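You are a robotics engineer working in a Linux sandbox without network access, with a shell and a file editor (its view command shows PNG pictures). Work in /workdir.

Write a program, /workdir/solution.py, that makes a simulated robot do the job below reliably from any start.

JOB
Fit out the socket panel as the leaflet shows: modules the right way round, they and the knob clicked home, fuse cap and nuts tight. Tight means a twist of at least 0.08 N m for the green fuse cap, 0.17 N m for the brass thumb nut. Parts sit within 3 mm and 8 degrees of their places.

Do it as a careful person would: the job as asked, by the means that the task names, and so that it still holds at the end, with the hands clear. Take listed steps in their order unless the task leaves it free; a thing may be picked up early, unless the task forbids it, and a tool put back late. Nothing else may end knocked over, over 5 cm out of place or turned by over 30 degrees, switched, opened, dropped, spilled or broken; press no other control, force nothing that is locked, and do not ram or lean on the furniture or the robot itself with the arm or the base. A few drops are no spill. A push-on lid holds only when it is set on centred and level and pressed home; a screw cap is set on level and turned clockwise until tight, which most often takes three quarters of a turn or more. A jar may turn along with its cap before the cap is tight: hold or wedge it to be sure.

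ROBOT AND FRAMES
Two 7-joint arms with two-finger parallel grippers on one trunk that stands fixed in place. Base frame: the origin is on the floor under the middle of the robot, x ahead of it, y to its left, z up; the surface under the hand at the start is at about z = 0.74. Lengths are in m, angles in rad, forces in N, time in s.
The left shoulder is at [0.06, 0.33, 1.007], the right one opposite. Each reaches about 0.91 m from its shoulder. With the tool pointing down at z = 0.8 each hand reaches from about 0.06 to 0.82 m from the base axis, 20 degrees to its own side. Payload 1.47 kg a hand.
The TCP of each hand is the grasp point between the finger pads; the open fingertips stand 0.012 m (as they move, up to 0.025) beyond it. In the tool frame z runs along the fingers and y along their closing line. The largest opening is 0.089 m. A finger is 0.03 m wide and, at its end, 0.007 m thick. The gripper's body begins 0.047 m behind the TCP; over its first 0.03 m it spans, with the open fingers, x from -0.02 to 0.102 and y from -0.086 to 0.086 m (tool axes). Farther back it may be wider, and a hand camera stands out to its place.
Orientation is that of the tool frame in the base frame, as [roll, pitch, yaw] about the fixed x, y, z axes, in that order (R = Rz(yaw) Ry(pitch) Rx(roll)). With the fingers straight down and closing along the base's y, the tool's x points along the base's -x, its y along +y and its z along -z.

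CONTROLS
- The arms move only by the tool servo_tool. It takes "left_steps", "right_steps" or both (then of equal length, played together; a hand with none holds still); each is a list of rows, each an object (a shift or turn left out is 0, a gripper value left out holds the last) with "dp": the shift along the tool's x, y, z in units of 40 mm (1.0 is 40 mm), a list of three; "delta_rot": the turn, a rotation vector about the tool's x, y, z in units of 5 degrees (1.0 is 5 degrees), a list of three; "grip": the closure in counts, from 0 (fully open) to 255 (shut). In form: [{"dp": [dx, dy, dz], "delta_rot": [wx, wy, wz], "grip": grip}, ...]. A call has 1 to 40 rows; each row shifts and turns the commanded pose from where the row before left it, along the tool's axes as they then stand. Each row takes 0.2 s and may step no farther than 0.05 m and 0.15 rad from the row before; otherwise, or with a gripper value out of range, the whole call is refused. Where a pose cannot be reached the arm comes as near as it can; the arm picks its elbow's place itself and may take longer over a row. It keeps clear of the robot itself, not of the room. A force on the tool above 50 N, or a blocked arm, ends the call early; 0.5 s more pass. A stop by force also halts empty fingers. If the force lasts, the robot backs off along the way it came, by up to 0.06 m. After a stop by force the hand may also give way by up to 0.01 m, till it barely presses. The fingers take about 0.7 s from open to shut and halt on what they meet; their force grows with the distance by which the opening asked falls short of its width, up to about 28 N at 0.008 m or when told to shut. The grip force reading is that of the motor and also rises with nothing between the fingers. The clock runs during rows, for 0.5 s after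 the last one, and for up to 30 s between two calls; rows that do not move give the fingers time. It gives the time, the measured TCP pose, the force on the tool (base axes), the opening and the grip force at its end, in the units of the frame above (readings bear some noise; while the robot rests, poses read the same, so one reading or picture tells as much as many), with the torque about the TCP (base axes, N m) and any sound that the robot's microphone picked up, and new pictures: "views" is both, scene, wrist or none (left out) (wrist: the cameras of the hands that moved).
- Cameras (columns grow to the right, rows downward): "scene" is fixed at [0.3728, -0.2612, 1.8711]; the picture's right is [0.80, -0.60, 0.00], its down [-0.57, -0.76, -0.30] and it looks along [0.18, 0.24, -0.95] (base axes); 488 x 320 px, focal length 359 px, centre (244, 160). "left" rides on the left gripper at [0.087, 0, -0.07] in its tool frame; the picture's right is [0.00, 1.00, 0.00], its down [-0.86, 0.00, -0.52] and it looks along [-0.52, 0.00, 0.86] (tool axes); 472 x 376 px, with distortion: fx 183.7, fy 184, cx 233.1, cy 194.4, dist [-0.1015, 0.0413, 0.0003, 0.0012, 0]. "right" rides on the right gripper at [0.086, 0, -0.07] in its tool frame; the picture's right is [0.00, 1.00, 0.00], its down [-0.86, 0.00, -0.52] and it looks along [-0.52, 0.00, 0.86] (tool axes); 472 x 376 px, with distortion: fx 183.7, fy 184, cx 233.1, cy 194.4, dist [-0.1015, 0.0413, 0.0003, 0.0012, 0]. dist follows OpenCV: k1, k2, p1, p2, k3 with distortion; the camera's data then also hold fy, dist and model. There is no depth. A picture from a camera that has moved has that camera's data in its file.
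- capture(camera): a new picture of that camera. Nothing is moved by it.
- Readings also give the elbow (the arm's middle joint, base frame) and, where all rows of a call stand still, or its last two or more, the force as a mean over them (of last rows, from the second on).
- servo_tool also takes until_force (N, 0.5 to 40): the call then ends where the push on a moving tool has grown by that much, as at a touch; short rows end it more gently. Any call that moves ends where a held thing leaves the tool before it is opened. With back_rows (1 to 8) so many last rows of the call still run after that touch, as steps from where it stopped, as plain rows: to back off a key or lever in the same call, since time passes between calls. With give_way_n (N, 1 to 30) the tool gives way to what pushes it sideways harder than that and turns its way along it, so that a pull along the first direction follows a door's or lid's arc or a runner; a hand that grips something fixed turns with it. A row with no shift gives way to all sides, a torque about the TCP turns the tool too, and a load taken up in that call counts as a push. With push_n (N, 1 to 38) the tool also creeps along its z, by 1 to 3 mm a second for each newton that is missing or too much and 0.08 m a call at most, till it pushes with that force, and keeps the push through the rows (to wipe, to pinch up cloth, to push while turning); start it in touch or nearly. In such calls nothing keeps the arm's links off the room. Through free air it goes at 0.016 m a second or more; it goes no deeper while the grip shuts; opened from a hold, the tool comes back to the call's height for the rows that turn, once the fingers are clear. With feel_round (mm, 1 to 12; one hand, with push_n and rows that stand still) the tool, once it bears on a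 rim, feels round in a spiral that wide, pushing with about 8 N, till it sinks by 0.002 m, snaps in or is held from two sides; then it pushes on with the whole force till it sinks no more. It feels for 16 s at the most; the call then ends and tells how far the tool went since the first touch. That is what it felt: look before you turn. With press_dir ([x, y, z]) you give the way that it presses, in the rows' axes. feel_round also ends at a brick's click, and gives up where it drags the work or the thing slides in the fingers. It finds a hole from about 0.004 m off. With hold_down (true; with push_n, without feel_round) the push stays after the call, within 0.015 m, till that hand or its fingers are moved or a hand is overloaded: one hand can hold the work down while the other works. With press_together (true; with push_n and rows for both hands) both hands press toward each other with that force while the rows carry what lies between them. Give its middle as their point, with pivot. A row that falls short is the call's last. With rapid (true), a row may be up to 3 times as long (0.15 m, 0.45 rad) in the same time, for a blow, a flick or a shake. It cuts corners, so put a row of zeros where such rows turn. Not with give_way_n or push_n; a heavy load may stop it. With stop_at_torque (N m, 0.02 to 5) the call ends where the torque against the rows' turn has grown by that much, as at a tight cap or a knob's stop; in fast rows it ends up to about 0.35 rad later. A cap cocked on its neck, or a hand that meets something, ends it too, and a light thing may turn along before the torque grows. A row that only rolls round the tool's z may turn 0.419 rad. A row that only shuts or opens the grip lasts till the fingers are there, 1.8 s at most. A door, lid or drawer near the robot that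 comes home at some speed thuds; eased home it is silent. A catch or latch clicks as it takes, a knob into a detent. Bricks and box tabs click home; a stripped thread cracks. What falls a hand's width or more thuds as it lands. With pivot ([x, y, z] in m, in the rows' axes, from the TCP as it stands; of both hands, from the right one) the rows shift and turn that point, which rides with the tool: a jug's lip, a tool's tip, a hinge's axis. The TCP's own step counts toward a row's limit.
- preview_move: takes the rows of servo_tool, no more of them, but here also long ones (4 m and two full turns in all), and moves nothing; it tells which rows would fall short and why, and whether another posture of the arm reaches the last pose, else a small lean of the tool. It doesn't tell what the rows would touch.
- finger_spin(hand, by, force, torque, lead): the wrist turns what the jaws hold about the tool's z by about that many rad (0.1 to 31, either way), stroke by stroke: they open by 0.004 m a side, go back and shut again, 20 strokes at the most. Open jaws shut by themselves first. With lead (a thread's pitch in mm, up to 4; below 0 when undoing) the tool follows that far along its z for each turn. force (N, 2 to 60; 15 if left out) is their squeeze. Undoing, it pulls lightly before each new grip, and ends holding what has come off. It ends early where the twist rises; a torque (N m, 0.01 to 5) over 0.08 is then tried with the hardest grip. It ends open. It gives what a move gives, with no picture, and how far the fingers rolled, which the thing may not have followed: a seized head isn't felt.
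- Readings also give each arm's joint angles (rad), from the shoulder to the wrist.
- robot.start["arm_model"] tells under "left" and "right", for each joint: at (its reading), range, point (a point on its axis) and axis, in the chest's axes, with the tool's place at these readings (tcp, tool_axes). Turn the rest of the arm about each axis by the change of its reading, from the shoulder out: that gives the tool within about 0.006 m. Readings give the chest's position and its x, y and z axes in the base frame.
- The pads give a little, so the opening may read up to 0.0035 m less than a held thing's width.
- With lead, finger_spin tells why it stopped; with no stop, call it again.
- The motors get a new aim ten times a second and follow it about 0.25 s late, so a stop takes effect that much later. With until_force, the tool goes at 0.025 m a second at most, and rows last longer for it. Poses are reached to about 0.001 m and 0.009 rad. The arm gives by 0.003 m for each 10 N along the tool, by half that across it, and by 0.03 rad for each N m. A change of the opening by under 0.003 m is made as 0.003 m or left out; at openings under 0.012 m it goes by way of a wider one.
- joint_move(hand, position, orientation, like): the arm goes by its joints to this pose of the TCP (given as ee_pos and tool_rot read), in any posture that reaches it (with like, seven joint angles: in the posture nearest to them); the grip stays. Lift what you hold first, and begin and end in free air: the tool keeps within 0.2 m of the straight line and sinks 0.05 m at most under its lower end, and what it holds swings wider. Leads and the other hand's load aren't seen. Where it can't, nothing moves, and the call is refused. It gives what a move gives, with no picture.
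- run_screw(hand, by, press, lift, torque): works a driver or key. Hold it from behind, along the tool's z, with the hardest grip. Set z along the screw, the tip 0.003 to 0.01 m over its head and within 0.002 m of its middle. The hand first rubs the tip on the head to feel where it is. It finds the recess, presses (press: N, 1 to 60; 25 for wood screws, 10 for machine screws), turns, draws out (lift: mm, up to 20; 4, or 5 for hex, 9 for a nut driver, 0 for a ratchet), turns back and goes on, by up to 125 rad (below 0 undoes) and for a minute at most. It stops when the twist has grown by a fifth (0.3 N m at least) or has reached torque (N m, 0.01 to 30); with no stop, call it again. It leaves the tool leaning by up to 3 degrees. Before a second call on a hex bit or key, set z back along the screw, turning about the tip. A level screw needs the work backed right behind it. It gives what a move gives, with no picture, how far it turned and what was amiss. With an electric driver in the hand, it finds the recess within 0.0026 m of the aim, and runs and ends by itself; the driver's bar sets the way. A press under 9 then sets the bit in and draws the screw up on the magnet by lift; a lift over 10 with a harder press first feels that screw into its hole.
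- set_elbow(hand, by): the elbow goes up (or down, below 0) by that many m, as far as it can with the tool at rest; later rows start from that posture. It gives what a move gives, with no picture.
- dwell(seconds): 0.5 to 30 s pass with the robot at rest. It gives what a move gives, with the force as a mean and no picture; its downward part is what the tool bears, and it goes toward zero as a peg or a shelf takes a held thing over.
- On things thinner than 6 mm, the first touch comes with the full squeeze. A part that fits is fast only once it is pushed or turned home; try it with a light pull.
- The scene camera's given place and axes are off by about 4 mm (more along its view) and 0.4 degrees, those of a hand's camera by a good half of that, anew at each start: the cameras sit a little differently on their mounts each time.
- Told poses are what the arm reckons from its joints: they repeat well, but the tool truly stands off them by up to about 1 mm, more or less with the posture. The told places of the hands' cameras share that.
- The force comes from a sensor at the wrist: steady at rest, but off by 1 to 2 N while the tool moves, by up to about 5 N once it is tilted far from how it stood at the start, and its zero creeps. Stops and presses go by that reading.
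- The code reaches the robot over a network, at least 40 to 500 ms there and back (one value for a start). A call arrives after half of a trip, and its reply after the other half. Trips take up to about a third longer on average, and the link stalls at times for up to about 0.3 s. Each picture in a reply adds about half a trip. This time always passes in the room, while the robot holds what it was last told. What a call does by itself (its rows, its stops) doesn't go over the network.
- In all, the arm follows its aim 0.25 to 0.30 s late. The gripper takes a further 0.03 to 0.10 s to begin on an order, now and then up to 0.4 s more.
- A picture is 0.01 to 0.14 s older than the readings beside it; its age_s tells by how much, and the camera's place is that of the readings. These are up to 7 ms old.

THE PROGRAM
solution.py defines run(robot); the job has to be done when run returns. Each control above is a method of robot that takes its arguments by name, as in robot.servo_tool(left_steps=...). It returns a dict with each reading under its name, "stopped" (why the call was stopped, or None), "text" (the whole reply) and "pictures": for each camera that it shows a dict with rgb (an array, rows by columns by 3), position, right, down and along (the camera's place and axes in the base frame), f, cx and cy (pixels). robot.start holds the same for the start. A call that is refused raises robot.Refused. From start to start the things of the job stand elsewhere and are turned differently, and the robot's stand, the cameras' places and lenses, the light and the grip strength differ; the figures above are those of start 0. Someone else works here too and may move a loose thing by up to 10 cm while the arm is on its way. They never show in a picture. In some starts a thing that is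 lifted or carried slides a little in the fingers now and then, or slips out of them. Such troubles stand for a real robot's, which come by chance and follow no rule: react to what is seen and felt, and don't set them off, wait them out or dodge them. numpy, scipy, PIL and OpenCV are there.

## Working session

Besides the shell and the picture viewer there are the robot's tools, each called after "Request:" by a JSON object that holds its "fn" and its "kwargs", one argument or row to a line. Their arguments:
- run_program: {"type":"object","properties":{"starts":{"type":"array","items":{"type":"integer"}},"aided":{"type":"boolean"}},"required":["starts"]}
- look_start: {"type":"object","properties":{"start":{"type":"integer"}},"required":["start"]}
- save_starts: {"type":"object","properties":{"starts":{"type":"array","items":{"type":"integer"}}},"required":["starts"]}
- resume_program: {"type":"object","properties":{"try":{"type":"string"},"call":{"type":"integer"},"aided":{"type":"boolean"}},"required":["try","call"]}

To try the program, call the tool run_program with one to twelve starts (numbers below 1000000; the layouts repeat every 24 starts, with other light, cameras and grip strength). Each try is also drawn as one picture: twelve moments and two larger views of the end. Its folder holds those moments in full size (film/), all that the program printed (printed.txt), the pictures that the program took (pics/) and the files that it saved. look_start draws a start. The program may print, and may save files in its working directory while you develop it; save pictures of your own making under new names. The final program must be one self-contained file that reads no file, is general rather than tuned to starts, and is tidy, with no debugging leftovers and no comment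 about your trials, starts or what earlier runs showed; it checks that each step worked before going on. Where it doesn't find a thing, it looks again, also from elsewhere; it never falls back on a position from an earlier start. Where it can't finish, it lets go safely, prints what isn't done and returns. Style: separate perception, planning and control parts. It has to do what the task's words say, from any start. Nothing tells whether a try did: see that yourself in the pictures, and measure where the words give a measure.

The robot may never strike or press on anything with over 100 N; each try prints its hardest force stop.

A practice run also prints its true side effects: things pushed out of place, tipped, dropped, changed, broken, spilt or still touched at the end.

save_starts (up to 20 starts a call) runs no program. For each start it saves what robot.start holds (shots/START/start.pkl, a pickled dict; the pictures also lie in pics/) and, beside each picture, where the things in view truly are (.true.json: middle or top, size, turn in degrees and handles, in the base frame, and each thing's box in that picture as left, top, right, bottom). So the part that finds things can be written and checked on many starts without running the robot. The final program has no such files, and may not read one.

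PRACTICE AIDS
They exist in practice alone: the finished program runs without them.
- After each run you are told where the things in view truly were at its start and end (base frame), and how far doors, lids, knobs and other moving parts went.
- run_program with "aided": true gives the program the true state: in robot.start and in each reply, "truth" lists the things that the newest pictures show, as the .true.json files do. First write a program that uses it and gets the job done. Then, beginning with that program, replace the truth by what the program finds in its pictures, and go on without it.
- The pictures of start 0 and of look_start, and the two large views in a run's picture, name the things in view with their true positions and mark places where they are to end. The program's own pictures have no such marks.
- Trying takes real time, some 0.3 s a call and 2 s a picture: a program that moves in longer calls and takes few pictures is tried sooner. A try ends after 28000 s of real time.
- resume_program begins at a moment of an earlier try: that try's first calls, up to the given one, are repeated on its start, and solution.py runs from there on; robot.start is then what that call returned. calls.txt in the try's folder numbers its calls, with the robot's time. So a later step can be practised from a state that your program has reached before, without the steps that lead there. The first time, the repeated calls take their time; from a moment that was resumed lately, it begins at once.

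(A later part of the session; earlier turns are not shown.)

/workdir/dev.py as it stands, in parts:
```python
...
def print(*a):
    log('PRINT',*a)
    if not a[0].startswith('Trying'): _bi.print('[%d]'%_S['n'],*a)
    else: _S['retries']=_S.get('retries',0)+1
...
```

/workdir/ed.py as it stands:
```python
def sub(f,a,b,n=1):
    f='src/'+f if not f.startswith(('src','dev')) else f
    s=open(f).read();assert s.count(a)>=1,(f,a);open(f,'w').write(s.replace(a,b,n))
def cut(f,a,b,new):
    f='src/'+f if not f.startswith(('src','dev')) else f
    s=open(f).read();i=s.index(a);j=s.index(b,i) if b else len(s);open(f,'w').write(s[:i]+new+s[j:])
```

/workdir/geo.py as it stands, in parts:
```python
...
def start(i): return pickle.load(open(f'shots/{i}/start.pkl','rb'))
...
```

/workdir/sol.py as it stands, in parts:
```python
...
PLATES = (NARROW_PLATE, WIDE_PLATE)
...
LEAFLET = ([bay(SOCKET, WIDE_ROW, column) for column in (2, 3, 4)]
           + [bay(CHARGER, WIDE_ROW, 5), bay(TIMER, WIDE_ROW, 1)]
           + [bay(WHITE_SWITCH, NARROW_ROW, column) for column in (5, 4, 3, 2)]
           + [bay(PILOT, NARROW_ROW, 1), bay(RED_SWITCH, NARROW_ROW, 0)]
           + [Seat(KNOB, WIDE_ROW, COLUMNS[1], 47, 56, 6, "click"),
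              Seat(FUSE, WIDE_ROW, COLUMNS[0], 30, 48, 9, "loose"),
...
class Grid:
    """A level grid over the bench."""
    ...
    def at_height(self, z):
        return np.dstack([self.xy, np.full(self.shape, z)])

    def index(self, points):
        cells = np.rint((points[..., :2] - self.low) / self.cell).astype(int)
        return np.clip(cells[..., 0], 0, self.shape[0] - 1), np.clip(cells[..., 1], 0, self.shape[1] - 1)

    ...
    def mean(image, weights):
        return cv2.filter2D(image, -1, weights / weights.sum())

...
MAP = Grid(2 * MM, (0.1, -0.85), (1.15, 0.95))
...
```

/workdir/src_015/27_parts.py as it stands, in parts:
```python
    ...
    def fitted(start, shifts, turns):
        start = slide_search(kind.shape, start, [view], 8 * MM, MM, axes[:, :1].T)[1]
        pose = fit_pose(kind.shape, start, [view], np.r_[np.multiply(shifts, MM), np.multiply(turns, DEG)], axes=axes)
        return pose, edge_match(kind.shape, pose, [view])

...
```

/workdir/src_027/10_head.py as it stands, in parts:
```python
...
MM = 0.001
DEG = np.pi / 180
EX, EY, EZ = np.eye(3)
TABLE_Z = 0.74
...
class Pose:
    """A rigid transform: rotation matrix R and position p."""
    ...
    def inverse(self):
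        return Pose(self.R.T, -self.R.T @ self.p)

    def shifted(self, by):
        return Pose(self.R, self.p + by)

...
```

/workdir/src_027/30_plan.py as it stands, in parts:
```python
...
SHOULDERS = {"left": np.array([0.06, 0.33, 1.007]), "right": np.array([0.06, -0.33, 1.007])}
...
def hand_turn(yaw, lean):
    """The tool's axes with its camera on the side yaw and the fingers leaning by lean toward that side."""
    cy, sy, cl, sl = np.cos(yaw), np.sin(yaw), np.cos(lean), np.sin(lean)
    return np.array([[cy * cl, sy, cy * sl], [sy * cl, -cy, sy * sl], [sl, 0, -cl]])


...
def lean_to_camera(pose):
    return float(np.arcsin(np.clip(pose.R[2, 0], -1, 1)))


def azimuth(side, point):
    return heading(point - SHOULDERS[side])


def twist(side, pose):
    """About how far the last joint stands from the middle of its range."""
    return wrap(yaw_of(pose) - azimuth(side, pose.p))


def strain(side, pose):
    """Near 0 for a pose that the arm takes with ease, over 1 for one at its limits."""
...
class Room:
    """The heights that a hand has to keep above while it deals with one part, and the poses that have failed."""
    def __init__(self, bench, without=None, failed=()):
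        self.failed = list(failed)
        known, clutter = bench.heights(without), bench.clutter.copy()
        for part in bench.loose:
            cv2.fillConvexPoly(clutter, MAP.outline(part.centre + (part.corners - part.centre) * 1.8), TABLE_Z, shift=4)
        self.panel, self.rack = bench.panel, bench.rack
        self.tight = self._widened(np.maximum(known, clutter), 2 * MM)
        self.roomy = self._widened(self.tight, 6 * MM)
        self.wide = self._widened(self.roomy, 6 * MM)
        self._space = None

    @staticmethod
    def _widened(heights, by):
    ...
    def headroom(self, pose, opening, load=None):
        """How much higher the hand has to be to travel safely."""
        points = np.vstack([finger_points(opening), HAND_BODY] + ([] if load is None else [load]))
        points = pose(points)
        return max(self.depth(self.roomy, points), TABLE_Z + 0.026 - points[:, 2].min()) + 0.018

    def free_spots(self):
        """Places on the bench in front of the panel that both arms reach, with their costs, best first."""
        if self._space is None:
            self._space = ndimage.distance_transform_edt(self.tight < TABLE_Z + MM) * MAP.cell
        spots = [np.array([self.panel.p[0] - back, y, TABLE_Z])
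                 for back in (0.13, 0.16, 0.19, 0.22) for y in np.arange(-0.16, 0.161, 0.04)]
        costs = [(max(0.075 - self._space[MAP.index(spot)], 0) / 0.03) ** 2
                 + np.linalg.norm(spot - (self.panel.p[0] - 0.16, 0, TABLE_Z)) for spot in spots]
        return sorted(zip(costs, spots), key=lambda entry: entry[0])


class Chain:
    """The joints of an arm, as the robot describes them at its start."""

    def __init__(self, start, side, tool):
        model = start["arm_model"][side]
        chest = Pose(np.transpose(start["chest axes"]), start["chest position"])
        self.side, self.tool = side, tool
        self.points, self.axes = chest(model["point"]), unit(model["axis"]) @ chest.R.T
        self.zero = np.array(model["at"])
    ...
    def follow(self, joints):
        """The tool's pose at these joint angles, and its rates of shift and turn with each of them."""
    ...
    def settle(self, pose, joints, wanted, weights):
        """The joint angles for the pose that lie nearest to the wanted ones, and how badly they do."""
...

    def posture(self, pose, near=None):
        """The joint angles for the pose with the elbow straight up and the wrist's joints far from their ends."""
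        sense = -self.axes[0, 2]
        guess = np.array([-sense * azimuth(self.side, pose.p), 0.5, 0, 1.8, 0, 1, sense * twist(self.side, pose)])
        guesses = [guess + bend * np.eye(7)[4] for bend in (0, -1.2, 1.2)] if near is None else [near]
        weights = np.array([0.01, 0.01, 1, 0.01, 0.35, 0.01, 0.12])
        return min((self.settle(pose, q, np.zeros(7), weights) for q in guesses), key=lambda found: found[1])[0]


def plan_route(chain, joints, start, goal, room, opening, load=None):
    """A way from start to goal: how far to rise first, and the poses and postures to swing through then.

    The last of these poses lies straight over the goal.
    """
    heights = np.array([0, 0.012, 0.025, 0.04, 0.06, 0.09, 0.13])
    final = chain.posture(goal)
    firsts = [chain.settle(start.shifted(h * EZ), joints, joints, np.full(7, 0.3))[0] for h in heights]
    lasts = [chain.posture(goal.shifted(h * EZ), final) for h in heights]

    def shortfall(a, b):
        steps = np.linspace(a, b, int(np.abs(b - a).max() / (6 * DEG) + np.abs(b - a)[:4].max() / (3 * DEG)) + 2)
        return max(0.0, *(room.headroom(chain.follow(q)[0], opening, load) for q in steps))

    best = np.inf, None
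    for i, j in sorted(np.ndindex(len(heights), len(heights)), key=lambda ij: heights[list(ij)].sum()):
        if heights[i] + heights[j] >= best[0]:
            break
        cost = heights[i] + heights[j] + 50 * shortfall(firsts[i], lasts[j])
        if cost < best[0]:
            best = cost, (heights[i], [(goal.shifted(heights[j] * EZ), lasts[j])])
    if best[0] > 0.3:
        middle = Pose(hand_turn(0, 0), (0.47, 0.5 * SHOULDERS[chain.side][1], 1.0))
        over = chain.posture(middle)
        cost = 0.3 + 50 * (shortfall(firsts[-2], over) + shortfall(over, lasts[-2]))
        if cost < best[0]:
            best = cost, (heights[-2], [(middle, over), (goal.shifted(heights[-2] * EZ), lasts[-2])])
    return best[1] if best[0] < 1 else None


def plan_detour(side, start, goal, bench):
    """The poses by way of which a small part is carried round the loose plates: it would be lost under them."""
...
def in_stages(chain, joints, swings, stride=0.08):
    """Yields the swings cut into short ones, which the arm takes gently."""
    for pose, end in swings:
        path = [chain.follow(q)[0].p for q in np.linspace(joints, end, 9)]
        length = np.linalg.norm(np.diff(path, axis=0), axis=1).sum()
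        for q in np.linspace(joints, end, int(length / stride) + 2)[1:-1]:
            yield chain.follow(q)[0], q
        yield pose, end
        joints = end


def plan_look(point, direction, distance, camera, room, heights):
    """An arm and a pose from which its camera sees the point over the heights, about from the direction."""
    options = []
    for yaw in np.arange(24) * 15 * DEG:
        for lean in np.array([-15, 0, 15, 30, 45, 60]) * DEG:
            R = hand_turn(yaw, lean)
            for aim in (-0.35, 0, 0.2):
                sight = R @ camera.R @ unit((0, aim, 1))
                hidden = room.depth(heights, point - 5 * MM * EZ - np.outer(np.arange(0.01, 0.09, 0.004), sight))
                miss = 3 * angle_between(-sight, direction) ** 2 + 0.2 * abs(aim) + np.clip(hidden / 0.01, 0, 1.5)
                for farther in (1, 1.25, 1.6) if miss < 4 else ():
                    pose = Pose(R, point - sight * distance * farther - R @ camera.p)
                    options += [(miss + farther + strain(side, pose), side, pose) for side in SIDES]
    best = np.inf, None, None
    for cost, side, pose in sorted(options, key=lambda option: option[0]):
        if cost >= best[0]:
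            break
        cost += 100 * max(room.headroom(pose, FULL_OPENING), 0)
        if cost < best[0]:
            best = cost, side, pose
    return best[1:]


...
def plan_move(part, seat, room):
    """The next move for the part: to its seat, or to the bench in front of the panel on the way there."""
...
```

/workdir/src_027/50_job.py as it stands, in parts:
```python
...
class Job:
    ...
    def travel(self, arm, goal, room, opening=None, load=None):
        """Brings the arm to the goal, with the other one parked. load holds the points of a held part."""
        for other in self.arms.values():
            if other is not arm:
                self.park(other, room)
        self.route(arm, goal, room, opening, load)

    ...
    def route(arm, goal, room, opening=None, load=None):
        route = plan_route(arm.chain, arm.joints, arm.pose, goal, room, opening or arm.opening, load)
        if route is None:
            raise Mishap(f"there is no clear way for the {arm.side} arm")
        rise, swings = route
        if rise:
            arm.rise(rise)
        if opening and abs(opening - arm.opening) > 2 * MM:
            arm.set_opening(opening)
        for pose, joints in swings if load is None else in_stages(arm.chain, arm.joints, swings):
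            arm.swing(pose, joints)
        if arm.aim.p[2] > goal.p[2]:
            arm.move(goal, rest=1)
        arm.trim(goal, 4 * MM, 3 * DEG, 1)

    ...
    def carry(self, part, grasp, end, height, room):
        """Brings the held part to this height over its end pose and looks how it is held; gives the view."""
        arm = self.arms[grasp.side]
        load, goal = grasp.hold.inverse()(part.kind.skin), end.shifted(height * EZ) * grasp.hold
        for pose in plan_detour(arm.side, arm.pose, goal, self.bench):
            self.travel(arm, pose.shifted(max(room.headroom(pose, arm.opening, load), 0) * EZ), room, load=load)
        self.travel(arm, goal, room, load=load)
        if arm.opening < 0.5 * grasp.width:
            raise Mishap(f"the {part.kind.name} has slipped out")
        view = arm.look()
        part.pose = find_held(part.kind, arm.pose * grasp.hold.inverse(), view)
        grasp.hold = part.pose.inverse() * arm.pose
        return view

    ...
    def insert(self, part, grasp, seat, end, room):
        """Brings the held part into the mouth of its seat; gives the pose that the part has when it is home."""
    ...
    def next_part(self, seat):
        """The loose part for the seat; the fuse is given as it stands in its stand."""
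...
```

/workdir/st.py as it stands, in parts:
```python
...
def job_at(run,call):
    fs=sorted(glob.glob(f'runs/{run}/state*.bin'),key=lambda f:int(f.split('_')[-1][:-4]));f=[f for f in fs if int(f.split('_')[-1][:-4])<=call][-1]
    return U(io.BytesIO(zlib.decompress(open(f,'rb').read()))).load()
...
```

View /workdir/v/a.png

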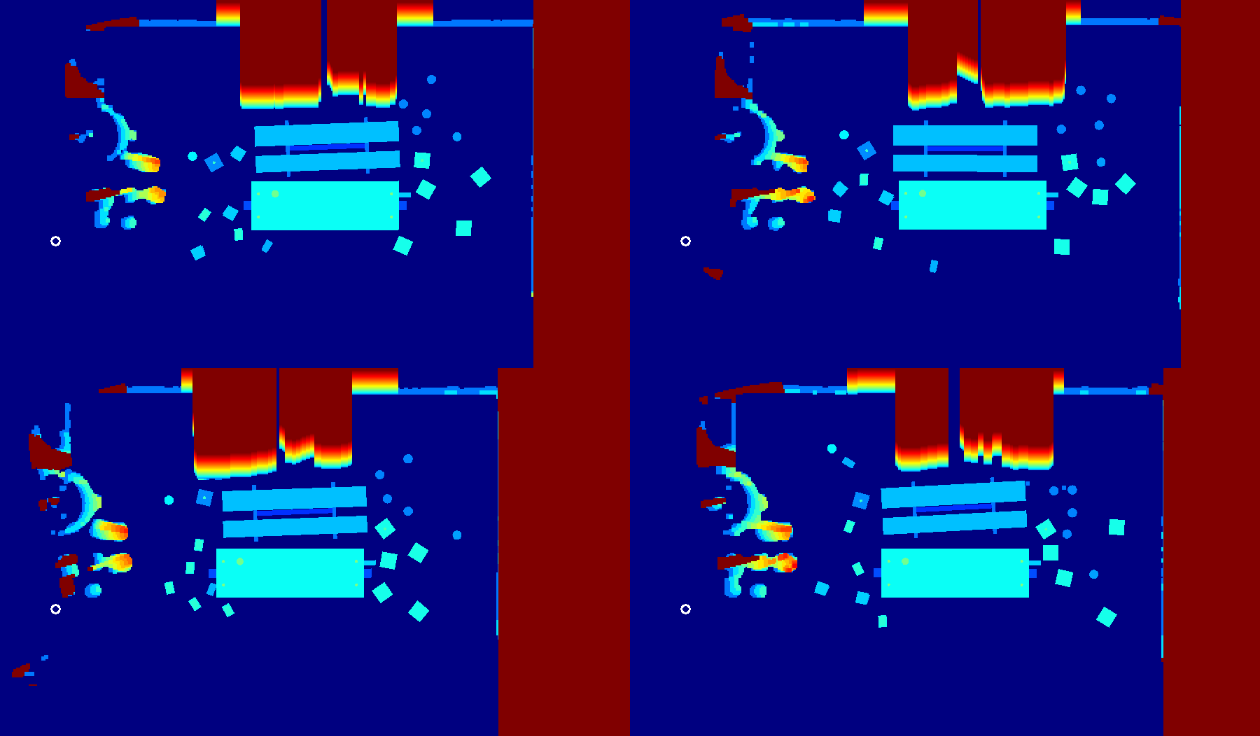

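```bash
cd /workdir && sed -n 1,27p src/10_head.py; cat src/25_panel.py; cat ed.py; cat tsur.py; cat exp_slip.py exp_drop.py res.py
```

```text
"""Fits out the socket panel as its leaflet shows.

The file has five parts: the shapes of the things, perception, planning, control, and the job itself.
Lengths are in metres. A thing's own frame has its origin in the middle of its foot and z up; on the
panel, x points to the row of wide bays and y to the end with the fuse holder. The mark of a module
lies on its own +x side, so a fitted module has the axes of the panel.
"""
import copy
from dataclasses import dataclass, field

import cv2
import numpy as np
from scipy import ndimage
from scipy.optimize import least_squares
from scipy.spatial import ConvexHull
from scipy.spatial.transform import Rotation

MM = 0.001
DEG = np.pi / 180
EX, EY, EZ = np.eye(3)
TABLE_Z = 0.74


# ======================================================================================================
# Geometry and shapes
# ======================================================================================================


class Grid:
    """A level grid over the bench."""

    def __init__(self, cell, low=(0.2, -0.75), high=(1.1, 0.85)):
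        self.cell, self.low = cell, np.array(low)
        x, y = np.meshgrid(*(np.arange(a, b, cell) for a, b in zip(low, high)), indexing="ij")
        self.xy = np.dstack([x, y])
        self.shape = x.shape

    def at_height(self, z):
        return np.dstack([self.xy, np.full(self.shape, z)])

    def index(self, points):
        cells = np.rint((points[..., :2] - self.low) / self.cell).astype(int)
        return np.clip(cells[..., 0], 0, self.shape[0] - 1), np.clip(cells[..., 1], 0, self.shape[1] - 1)

    def outline(self, points):
        """The convex outline of the points, in the form that OpenCV draws with shift=4."""
        cells = (points[:, 1::-1] - self.low[::-1]) / self.cell
        return cv2.convexHull(np.rint(cells * 16).astype(np.int32))


def find_slab(views, masks, shape, windows, z):
    """The level pose of the long shape whose top, at height z, stands out most in the masks of the views."""
    grid = Grid(3 * MM)
    total, count = np.zeros(grid.shape, np.float32), np.full(grid.shape, 0.3, np.float32)
    for view in views:
        pixels = view.project(grid.at_height(z))
        seen = sample(view.open_area(), pixels) > 0.99
        total += seen * (sample(masks[view], pixels) - 0.5)
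        count += seen
    best = -np.inf, None
    offsets = np.dstack(np.mgrid[-85:86, -85:86]) * grid.cell
    for yaw in np.arange(-35, 35.1, 1.0) * DEG:
        local = offsets @ turn(yaw * EZ)[:2, :2]
        beyond = (np.abs(local) - shape.high[:2]).max(axis=2)
        kernel = (beyond < 0) - 1.0 * ((beyond >= 0) & (beyond < 12 * MM))
        for loop in windows:
            kernel[((local > loop.min(axis=0)[:2]) & (local < loop.max(axis=0)[:2])).all(axis=2)] = -1
        response = cv2.filter2D((total / count).astype(np.float32), -1, kernel.astype(np.float32))
        at = np.unravel_index(response.argmax(), grid.shape)
        if response[at] > best[0]:
            best = response[at], level_pose(*grid.xy[at], 0, yaw)
    return best[1]


def level_spread(shift, yaw, height=1e-5):
    return np.array([shift, shift, height, 1e-5, 1e-5, yaw])


def settle_slab(shape, rough, views):
    """Fits a long level shape whose pose is known to about 15 mm and 2 degrees."""
    tries = [slide_search(shape, rough.turned(turn(yaw * DEG * EZ), rough.p), views, 16 * MM)
             for yaw in np.arange(-3, 3.1, 0.5)]
    return fit_pose(shape, max(tries, key=lambda t: t[0])[1], views, level_spread(3 * MM, DEG), (3, 2, 2))


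def find_panel(views):
    """The panel's pose from views of the whole bench, or None."""
    dark = {view: np.float32(view.colours().mean(axis=2) < 0.58) for view in views}
    rough = find_slab(views, dark, PANEL, (), TABLE_Z + 25 * MM)
    pose = settle_slab(PANEL, rough.shifted(TABLE_Z * EZ), views)
    return pose if edge_match(PANEL, pose, views) > 0.25 else None


def calibrate(views, panel):
    """Finds the error of a hand camera's mount from views of the panel with the hand turned several ways."""
    panel = settle_slab(PANEL, panel, views)
    state = np.r_[np.zeros(6), panel.p[:2], heading(panel.R[:, 0])]

    def apply(x):
        for view in views:
            view.set_mount(x[:6])
        return level_pose(x[6], x[7], TABLE_Z, x[8])

    def misfit(x):
        pose = apply(x)
        rows = [((view.project(pose(points)) - found) * normals).sum(axis=1) * weight
                for view, points, found, normals, weight in matches]
        return np.concatenate(rows + [x[:3] / (4 * MM), x[3:6] / (0.5 * DEG)])

    for reach in (5, 4, 3, 2, 1.5, 1.5):
        pose, matches = apply(state), []
        for view in views:
            points, pixels, normals, shade = edges_in_view(PANEL, pose, view)
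            offset, clear = view.nearest_edges(pixels, normals, shade, reach)
            weight = clear * np.where(shade == 0, 0.4, 1)
            matches.append((view, pose.inverse()(points), pixels + normals * offset[:, None], normals, weight))
        state = least_squares(misfit, state, loss="cauchy", f_scale=reach / 4, x_scale=MM, max_nfev=10).x
    return state[:6], apply(state)

def sub(f,a,b,n=1):
    f='src/'+f if not f.startswith(('src','dev')) else f
    s=open(f).read();assert s.count(a)>=1,(f,a);open(f,'w').write(s.replace(a,b,n))
def cut(f,a,b,new):
    f='src/'+f if not f.startswith(('src','dev')) else f
    s=open(f).read();i=s.index(a);j=s.index(b,i) if b else len(s);open(f,'w').write(s[:i]+new+s[j:])
from prep import *
import time,sys,glob,json,os
NM={'socket':'socket','charger':'charger','timer':'timer module','white switch':'white switch','red switch':'red','pilot light':'pilot','timer knob':'knob','fuse stand':'cartridge','fuse cap':'cap','thumb nut':'nut','narrow plate':'narrow','wide plate':'wide'}
def survey(r):
    if r.startswith('008'):
        d=get(r);return [x['v'] for x in d['data'] if x['tag'] in('calib','survey')],d['panel']['left'],d['truth']
    X=[load(r,'v%03d'%k) for k in range(12)];m={}
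    for k in range(12,400):
        if len(m)==2 or not os.path.exists(f'runs/{r}/v{k:03d}.pkl'): break
        x=load(r,'v%03d'%k);m[x['cam']]=x['mount'];P=Pose(*x['panel'])
    if not m: P=Pose(*X[-1]['panel'])
    for side in SIDES:
        if side not in m: m[side],P=calibrate([mkview(x) for x in X if x['cam']==side],P)
    T={}
    for x in X:
        for t in x['truth']: T[tuple(np.round(t['centre'],2))]=t
    return [mkview(x,m[x['cam']]) for x in X],P,list(T.values())
if __name__=='__main__':
  for r in sys.argv[1:]:
    vs,P,T=survey(r);b=Bench(P);t0=time.time();b.find_parts(dict(PARTS),vs,P.p,1.5);out=[]
    for p in b.loose:
        t=[t for t in T if NM[p.kind.name] in t['name'] and np.linalg.norm(np.array(t['centre'][:2])-p.centre[:2])<.006]
        bad=''
        if not t: bad='?'
        elif p.kind not in PLATES and p.kind is not FUSE_STAND:
            t=t[0];dirv=p.pose.R[:,2] if t['tilt']>45 else -p.pose.R[:,1]
            if (t['tilt']<45)!=p.upright or (not(p.kind.round and p.upright) and abs(wrap(heading(dirv)-t['yaw']*DEG))>6*DEG): bad='!!' if p.sure else '~'
        out.append('%s%.2f%s'%(p.kind.name[:2]+p.kind.name[-1],p.match,bad))
    print(r,len(b.loose),'%.0fs'%(time.time()-t0),' '.join(out),'MISSING',[k.name for k in PARTS if len(b.of_kind(k))<PARTS[k]])
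_NM={'socket':'socket','charger':'charger','timer':'blue timer','white switch':'white switch','red switch':'red switch','pilot light':'pilot','timer knob':'knob','fuse':'cartridge','fuse cap':'fuse cap','thumb nut':'thumb','narrow plate':'narrow cover','wide plate':'wide cover'}
_D=dict(left=0,rng=None)
_offer=Job.offer
def _offer2(job,part,grasp,seat,end,room):
    if _D['left']:
        _D['left']-=1;arm=job.arms[grasp.side];rng=_D['rng']=_D['rng'] or np.random.default_rng(int(arm.pose.p[0]*1e5)+DEV.get('seed',0))
        load=grasp.hold.inverse()(part.kind.skin);goal=end.shifted(((seat.rim-seat.foot)*MM+.016)*EZ)*grasp.hold
        rise,swings=plan_route(arm.chain,arm.joints,arm.pose,goal,room,arm.opening,load)
        if rise: arm.rise(rise)
        f=rng.uniform(*DEV.get('span',(.05,.92)));q0,q1=arm.joints,swings[0][1]
        q=q0+f*(q1-q0);a=arm.chain.follow(q)[0];d=unit(arm.chain.follow(q+.01*(q1-q0))[0].p-a.p)
        arm.swing(a,q);v=rng.uniform(*DEV.get("v",(.03,.12)))
        rows=arm._straight(arm.aim.shifted(d*v*.6),v*.2+1e-4);rows[0]['grip']=closure(arm.opening+.012);arm.rows(rows);arm.rise(.02);arm.set_opening(0)
        log('DROPPED',part.kind.name,'at',job.bench.panel.inverse()((a*grasp.hold.inverse()).p)*1000)
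        raise Mishap('dropped on purpose')
    return _offer(job,part,grasp,seat,end,room)
Job.offer=_offer2
_wrap(Job,'search',lambda r,c,s,kind,near=None:log('TRUTH',[(t['centre'],t['yaw'],t['tilt']) for t in _S['truth'] if _NM.get(kind.name,'?') in t['name']]))
_fill3=Job.fill
def _fill4(job,seat):
    k=LEAFLET.index(seat)
    if seat in job.done or k not in DEV.get('only',range(20)): return
    _D.update(left=DEV['drops'].get(k,0));_S['skips']=min(_S.get('skips',0),0);_D['n0']=_S['n']
    _fill3(job,seat)
Job.fill=_fill4
_adv=Job.advance
def _adv2(job,seat,failed):
    if _S['n']-_D['n0']>DEV.get('calls',170): raise GivenUp('too long')
    return _adv(job,seat,failed)
Job.advance=_adv2
_NM={'socket':'socket','charger':'charger','timer':'blue timer','white switch':'white switch','red switch':'red switch','pilot light':'pilot','timer knob':'knob','fuse':'cartridge','fuse cap':'fuse cap','thumb nut':'thumb','narrow plate':'narrow cover','wide plate':'wide cover'}
_rng=np.random.default_rng(DEV.get('seed',0));_D=dict(seat=None,spots=[],start=None)
_offer=Job.offer
def _offer2(job,part,grasp,seat,end,room):
    if _D['spots']:
        spot=_D['spots'].pop(0);arm=job.arms[grasp.side];held=arm.pose*grasp.hold.inverse()
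        if spot!='here':
            if spot=='way': p=held.p+(end.p-held.p)*_rng.uniform(.1,1.)+_rng.normal(0,.01,3);z=.8+_rng.uniform(0,.02)
            else: p=job.bench.panel(np.r_[spot[:2],0]*MM);z=spot[2]*MM
            goal=arm.aim.shifted(np.r_[p[:2]-held.p[:2],z-held.p[2]])
            job.travel(arm,goal,room,load=grasp.hold.inverse()(part.kind.skin))
        arm.set_opening(arm.opening+.012);arm.set_opening(0)
        log('DROPPED',part.kind.name,'at',job.bench.panel.inverse()((arm.pose*grasp.hold.inverse()).p)*1000)
        raise Mishap('dropped on purpose')
    return _offer(job,part,grasp,seat,end,room)
Job.offer=_offer2
_wrap(Job,'search',lambda r,c,s,kind,near=None:log('TRUTH',[(t['centre'],t['yaw'],t['tilt']) for t in _S['truth'] if _NM.get(kind.name,'?') in t['name']]))
_fill3=Job.fill
def _fill4(job,seat):
    if seat in job.done: return
    _D.update(seat=seat,spots=list(DEV['drops'].get(LEAFLET.index(seat),[])));_S['skips']=min(_S.get('skips',0),0)
    _fill3(job,seat)
    if seat is LEAFLET[DEV.get('last',19)]: raise GivenUp('end of experiment')
Job.fill=_fill4
# res.py RUN k : builds a dev solution that resumes before seat k
import sys,glob,base64,os
os.system('./build.sh dev')
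f=sorted(glob.glob('runs/%s/state%02d_*.bin'%(sys.argv[1],int(sys.argv[2]))))[0];n=int(f.split('_')[-1][:-4])
open('solution.py','a').write('\n_resume(%r,%d)\n'%(base64.b64encode(open(f,'rb').read()).decode(),n)+''.join(a+'\n' for a in sys.argv[3:]))
print('resume try',sys.argv[1],'call',n,os.path.getsize('solution.py'))
```

```bash
cd /workdir && cat > e.py <<'E'
from ed import *
sub('10_head.py','from scipy.spatial import ConvexHull\n','from scipy.sparse.csgraph import dijkstra\nfrom scipy.spatial import ConvexHull\n')
sub('30_plan.py','''        self._space = None

''','''        self._plates = [part for part in bench.loose if part.kind in PLATES]
        self._space = None

''')
cut('30_plan.py','    def free_spots(self):','class Chain:','''    def space(self, points):
        """How far the bench is bare around the points."""
        if self._space is None:
            self._space = ndimage.distance_transform_edt(self.tight < TABLE_Z + MM) * MAP.cell
        return self._space[MAP.index(points)]

    def free_spots(self):
        """Places on the bench in front of the panel that both arms reach, with their costs, best first."""
        spots = [np.array([self.panel.p[0] - back, y, TABLE_Z])
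                 for back in (0.13, 0.16, 0.19, 0.22) for y in np.arange(-0.16, 0.161, 0.04)]
        costs = [(max(0.075 - self.space(spot), 0) / 0.03) ** 2
                 + np.linalg.norm(spot - (self.panel.p[0] - 0.16, 0, TABLE_Z)) for spot in spots]
        return sorted(zip(costs, spots), key=lambda entry: entry[0])

    def peril(self, points):
        """How bad it would be to drop a small part at the points: 0 on the bare bench, most by the loose plates."""
        peril = np.clip(1.5 - self.space(points) / 0.03, 0, 1)
        for plate in self._plates:
            peril += 3 * (np.abs(plate.pose.inverse()(points)) < plate.kind.size / 2 + 0.045)[..., :2].all(axis=-1)
        return peril


''')
cut('30_plan.py','def plan_route(','def plan_look(','''def shortfall(chain, first, last, room, opening, load):
    """How much higher a swing from the first posture to the last would have to be."""
    change = np.abs(last - first)
    steps = np.linspace(first, last, int(change.max() / (6 * DEG) + change[:4].max() / (3 * DEG)) + 2)
    return max(0.0, *(room.headroom(chain.follow(q)[0], opening, load) for q in steps))


def plan_route(chain, joints, start, goal, room, opening, load=None):
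    """A way from start to goal, or None: how far to rise first, and the poses and postures to swing through then.

    The last of these poses lies straight over the goal.
    """
    heights = np.array([0, 0.012, 0.025, 0.04, 0.06, 0.09, 0.13])
    final = chain.posture(goal)
    firsts = [chain.nearest_posture(start.shifted(h * EZ), joints) for h in heights]
    lasts = [chain.posture(goal.shifted(h * EZ), final) for h in heights]
    best = np.inf, None
    for i, j in sorted(np.ndindex(len(heights), len(heights)), key=lambda ij: heights[list(ij)].sum()):
        if heights[i] + heights[j] >= best[0]:
            break
        cost = heights[i] + heights[j] + 50 * shortfall(chain, firsts[i], lasts[j], room, opening, load)
        if cost < best[0]:
            best = cost, (heights[i], [(goal.shifted(heights[j] * EZ), lasts[j])])
    if best[0] > 0.3:
        middle = Pose(hand_turn(0, 0), (0.47, 0.5 * SHOULDERS[chain.side][1], 1.0))
        over = chain.posture(middle)
        cost = 0.3 + 50 * sum(shortfall(chain, end, over, room, opening, load) for end in (firsts[-2], lasts[-2]))
        if cost < best[0]:
            best = cost, (heights[-2], [(middle, over), (goal.shifted(heights[-2] * EZ), lasts[-2])])
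    return best[1] if best[0] < 1 else None


def plan_track(side, start, goal, room):
    """The corners of the least perilous track over the bench for a small part."""
    places = np.vstack([start, goal, Grid(0.04, (0.36, -0.7)).at_height(TABLE_Z).reshape(-1, 3)]) * (1, 1, 0)
    reach = np.linalg.norm(places - SHOULDERS[side] * (1, 1, 0), axis=1)
    places = places[(reach >= min(*reach[:2], 0.35)) & (reach <= max(*reach[:2], 0.55))]
    costs = np.linalg.norm(places - places[:, None], axis=2) + MM
    a, b = np.nonzero(costs < 0.13)
    graph = np.zeros_like(costs)
    graph[a, b] = costs[a, b] * (1 + 6 * room.peril(np.linspace(places[a], places[b], 9)).mean(axis=0))
    onward, track = dijkstra(graph, indices=1, return_predecessors=True)[1], [0]
    while track[-1] != 1:
        track.append(max(onward[track[-1]], 1))
    return places[track]


def plan_carry(chain, joints, start, goal, room, opening, load):
    """Like plan_route, for a hand with a load: a low way in short stages, which the arm takes gently."""
    side, small = chain.side, np.ptp(load, axis=0).max() < 0.1
    track = plan_track(side, start.p, goal.p, room) if small else np.array([start.p, goal.p]) * (1, 1, 0)
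    covered = np.r_[0, np.linalg.norm(np.diff(track, axis=0), axis=1).cumsum()]
    twists, leans = np.transpose([(twist(side, pose), lean_to_camera(pose)) for pose in (start, goal)])
    turning = np.ptp(leans) + np.ptp(twists) * (0.3 + np.sin(np.abs(leans).mean()))
    poses = [start, goal]
    for share in np.linspace(0, 1, int(max(covered[-1] / 0.08, turning / (30 * DEG))) + 2)[1:-1]:
        place = np.array([np.interp(share * covered[-1], covered, values) for values in track.T]) + TABLE_Z * EZ
        twisted, lean = (np.interp(share, (0, 1), values) for values in (twists, leans))
        poses.insert(-1, Pose(hand_turn(azimuth(side, place) + twisted, lean), place))
    lifts = [max(room.headroom(pose, opening, load) + MM, 0) for pose in poses]
    for _ in range(4):
        poses = [pose.shifted(lift * EZ) for pose, lift in zip(poses, lifts)]
        if any(pose.p[2] > TABLE_Z + 0.2 for pose in poses) or any(strain(side, pose) > 2 for pose in poses[1:-1]):
            break
        postures = [chain.nearest_posture(poses[0], joints)] + [chain.posture(pose) for pose in poses[1:]]
        missing = [shortfall(chain, a, b, room, opening, load) for a, b in zip(postures, postures[1:])]
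        if max(missing) < 2 * MM:
            return poses[0].p[2] - start.p[2], list(zip(poses, postures))[1:]
        lifts = np.maximum([0] + missing, missing + [0])
    return plan_route(chain, joints, start, goal, room, opening, load)


''')
sub('30_plan.py','''    def posture(self, pose, near=None):''','''    def nearest_posture(self, pose, joints):
        return self.settle(pose, joints, joints, np.full(7, 0.3))[0]

    def posture(self, pose, near=None):''')
sub('50_job.py','''        route = plan_route(arm.chain, arm.joints, arm.pose, goal, room, opening or arm.opening, load)
''','''        plan = plan_route if load is None else plan_carry
        route = plan(arm.chain, arm.joints, arm.pose, goal, room, opening or arm.opening, load)
''')
sub('50_job.py','in swings if load is None else in_stages(arm.chain, arm.joints, swings):','in swings:')
sub('50_job.py','''        load, goal = grasp.hold.inverse()(part.kind.skin), end.shifted(height * EZ) * grasp.hold
        for pose in plan_detour(arm.side, arm.pose, goal, self.bench):
            self.travel(arm, pose.shifted(max(room.headroom(pose, arm.opening, load), 0) * EZ), room, load=load)
        self.travel(arm, goal, room, load=load)
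''','''        self.travel(arm, end.shifted(height * EZ) * grasp.hold, room, load=grasp.hold.inverse()(part.kind.skin))
''')
E
python3 e.py && ./build.sh dev && cat > tcarry.py <<'E'
from st import *
import sys,time,sol
FB=[0];_pr=sol.plan_route
def pr(*a): FB[0]=1;return _pr(*a)
sol.plan_route=pr
ims=[]
for r in sys.argv[1:]:
    job=job_at(r,40);b=job.bench;print(r)
    h=np.maximum(b.heights(),b.clutter);im=np.dstack([np.uint8(255-np.clip((h-TABLE_Z)/0.2,0,1)**.5*200)]*3)
    for seat in LEAFLET:
        out=[]
        for k in range(4):
            part=job.next_part(seat);room=Room(b,part.stand or part);m=plan_move(part,seat,room)
            if m is None: out.append('NONE');break
            ch=job.arms[m.grasp.side].chain;a=(part.pose*m.grasp.hold).shifted(.03*EZ);g=m.end.shifted((((seat.rim-seat.foot)*MM+.016) if m.seats else .03)*EZ)*m.grasp.hold
            load=m.grasp.hold.inverse()(part.kind.skin);FB[0]=0;t0=time.time();q0=ch.posture(a)
            ro=sol.plan_carry(ch,q0,a,g,room,m.grasp.width,load);dt=time.time()-t0
            P=[a.shifted(ro[0]*EZ)]+[p for p,q in ro[1]];Q=[q0]+[q for p,q in ro[1]]
            out.append('%s ln%d>%d tw%d>%d %s dq%d%s'%(m.grasp.side[0],lean_to_camera(a)/DEG+.5,lean_to_camera(g)/DEG+.5,twist(m.grasp.side,a)/DEG,twist(m.grasp.side,g)/DEG,','.join('%d'%((p(load)[:,2].min()-TABLE_Z)*1000) for p in P),np.abs(np.diff(Q,axis=0)).max()/DEG,' FALLBACK'*FB[0]+(' %.1fs'%dt if dt>1.5 else '')))
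            pts=np.array([MAP.index(p.p)[::-1] for p in P],np.int32);cv2.polylines(im,[pts],False,(0,0,255) if m.seats else (255,0,0),1)
            if part.stand: part.stand=None;b.loose.append(part);b.fuse_in_stand=False
            part.pose=m.end
            if m.seats: break
        b.loose.remove(part);b.fitted.append((seat.kind,seat.pose))
        if os.environ.get('ALL') or any('FALL' in o or '>72' in o or '>65' in o for o in out): print(' ',seat.kind.name[:8],' | '.join(out))
    ims.append(im[::-1,::-1][80:480,150:800])
cv2.imwrite('v/a.png',np.hstack(ims[:2]))
E
sed -i 's/^import sys,time,sol/import sys,time,sol,os/' tcarry.py; ALL=1 python3 tcarry.py 027_start24 027_start31
```

```text
027_start24
  socket r ln0>0 tw-7>-31 45,45,45,45,47,51,48 dq20
  socket r ln0>0 tw53>63 44,45,45,45,45,45,48,48 dq19
  socket r ln0>0 tw93>68 45,45,45,45,45,48,48 dq20
  charger r ln0>0 tw59>73 45,45,45,82,62 dq12
  timer r ln0>0 tw95>54 45,45,45,45,45,45,45,45,48,48 dq23
  white sw l ln0>0 tw0>46 55,58 dq83 FALLBACK
  white sw l ln0>0 tw74>2 45,45,45,45,45,45,45 dq13 | r ln-17>72 tw93>57 46,46,47,48,48,47 dq28 | r ln0>0 tw-34>-24 45,45,45,48 dq14
  white sw l ln0>0 tw-102>2 45,45,45,45,45,45,45 dq17 | r ln-17>72 tw93>57 46,46,47,48,48,47 dq28 | r ln0>0 tw55>-120 45,45,47,51 dq58
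  white sw l ln10>10 tw46>-13 45,45,45,45,45,45,45 dq16 | r ln-17>72 tw-98>57 90,90 dq223 FALLBACK | l ln0>0 tw-115>35 45,44,48,48 dq50
  pilot li l ln-17>72 tw-154>-57 45,45,45,45,45,45,45,45 dq32 | l ln0>0 tw4>0 45,45,45,48 dq14
  red swit l ln0>0 tw0>24 45,45,45,45,45,48 dq17
  timer kn r ln0>0 tw4>-5 45,45,45,45,45,45,45,45,50,71,75 dq21
  fuse l ln10>10 tw6>7 45,45,45,63,81 dq18
  fuse cap l ln0>0 tw0>7 48,74,52,45,62,86 dq24
  narrow p r ln0>0 tw62>57 54,94,77 dq29
  wide pla r ln20>20 tw-24>-27 45,45,45 dq18 | r ln0>0 tw62>60 48,88,85 dq17
  thumb nu r ln10>10 tw-33>1 45,45,45,45,45,45,45,45,45 dq29 | r ln0>0 tw1>1 45,45,45,49,73 dq17
  thumb nu r ln10>10 tw3>1 45,45,45,45,45,45,45,45,45,45 dq28 | r ln0>0 tw1>78 45,45,45,45,45,45,52,76 dq14
  thumb nu r ln50>50 tw31>74 45,45,45,45,45,45,45,45,45,45,45 dq25 | l ln0>0 tw1>4 45,45,45,51,74 dq12
  thumb nu r ln30>30 tw6>61 45,45,45,45,45,45,45,45,45,45,45 dq29 | l ln0>0 tw-1>-42 45,45,45,45,45,45,53,77 dq13
027_start31
  socket r ln0>0 tw-41>-35 45,45,45,45,48,48 dq23
  socket r ln0>0 tw54>59 45,45,45,45,45,45,48,48 dq21
  socket r ln0>0 tw94>63 45,45,45,45,47,51,48 dq18
  charger r ln0>0 tw-41>-111 45,45,45,48,79,59 dq13
  timer r ln0>0 tw78>50 45,45,44,45,45,45,45,45,47,63,63 dq27
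  white sw l ln0>0 tw12>44 45,45,45,45,45,45,45,48 dq21
  white sw l ln-17>72 tw64>-57 89,90 dq200 FALLBACK | r ln0>0 tw115>-29 45,45,47,51 dq48
  white sw l ln-17>72 tw-70>-57 47,47,48,48,48,45 dq32 | r ln0>0 tw115>-34 45,45,48,48 dq50
  white sw l ln0>0 tw-39>31 45,45,45,45,45,45,47,51 dq15
  pilot li l ln0>0 tw-9>14 45,45,45,45 dq8 | r ln-17>72 tw104>57 45,46,47,47,47,47 dq30 | l ln0>0 tw4>-4 45,45,45,48 dq15
  red swit l ln-17>72 tw62>-57 54,120 dq203 FALLBACK | l ln0>0 tw-55>109 45,45,45,48,48 dq41
  timer kn r ln0>0 tw1>5 45,45,45,45,45,45,45,45,45,66,75 dq31
  fuse l ln0>0 tw-1>2 45,45,63,81 dq15
  fuse cap l ln0>0 tw38>2 45,45,45,45,71,83 dq17
  narrow p l ln8>8 tw-61>-56 56,96,78 dq26
  wide pla l ln20>20 tw26>27 45,45,45 dq19 | l ln0>0 tw-62>-59 47,88,85 dq18
  thumb nu r ln10>10 tw6>1 45,45,45,45,45,45,45,45,45 dq26 | r ln0>0 tw1>-3 45,45,45,55,75 dq11
  thumb nu r ln50>50 tw52>75 45,45,45,45,45,45,45,45,45,45 dq29 | r ln0>0 tw-1>73 45,45,45,45,45,50,74 dq14
  thumb nu r ln20>20 tw-4>-44 45,45,45,45,45,45,45,45,45 dq28 | l ln0>0 tw0>0 45,45,45,51,75 dq13
  thumb nu r ln50>50 tw12>75 45,45,45,45,45,45,45,45,45,45 dq49 | l ln0>0 tw1>-47 45,45,45,45,45,45,50,74 dq14
```

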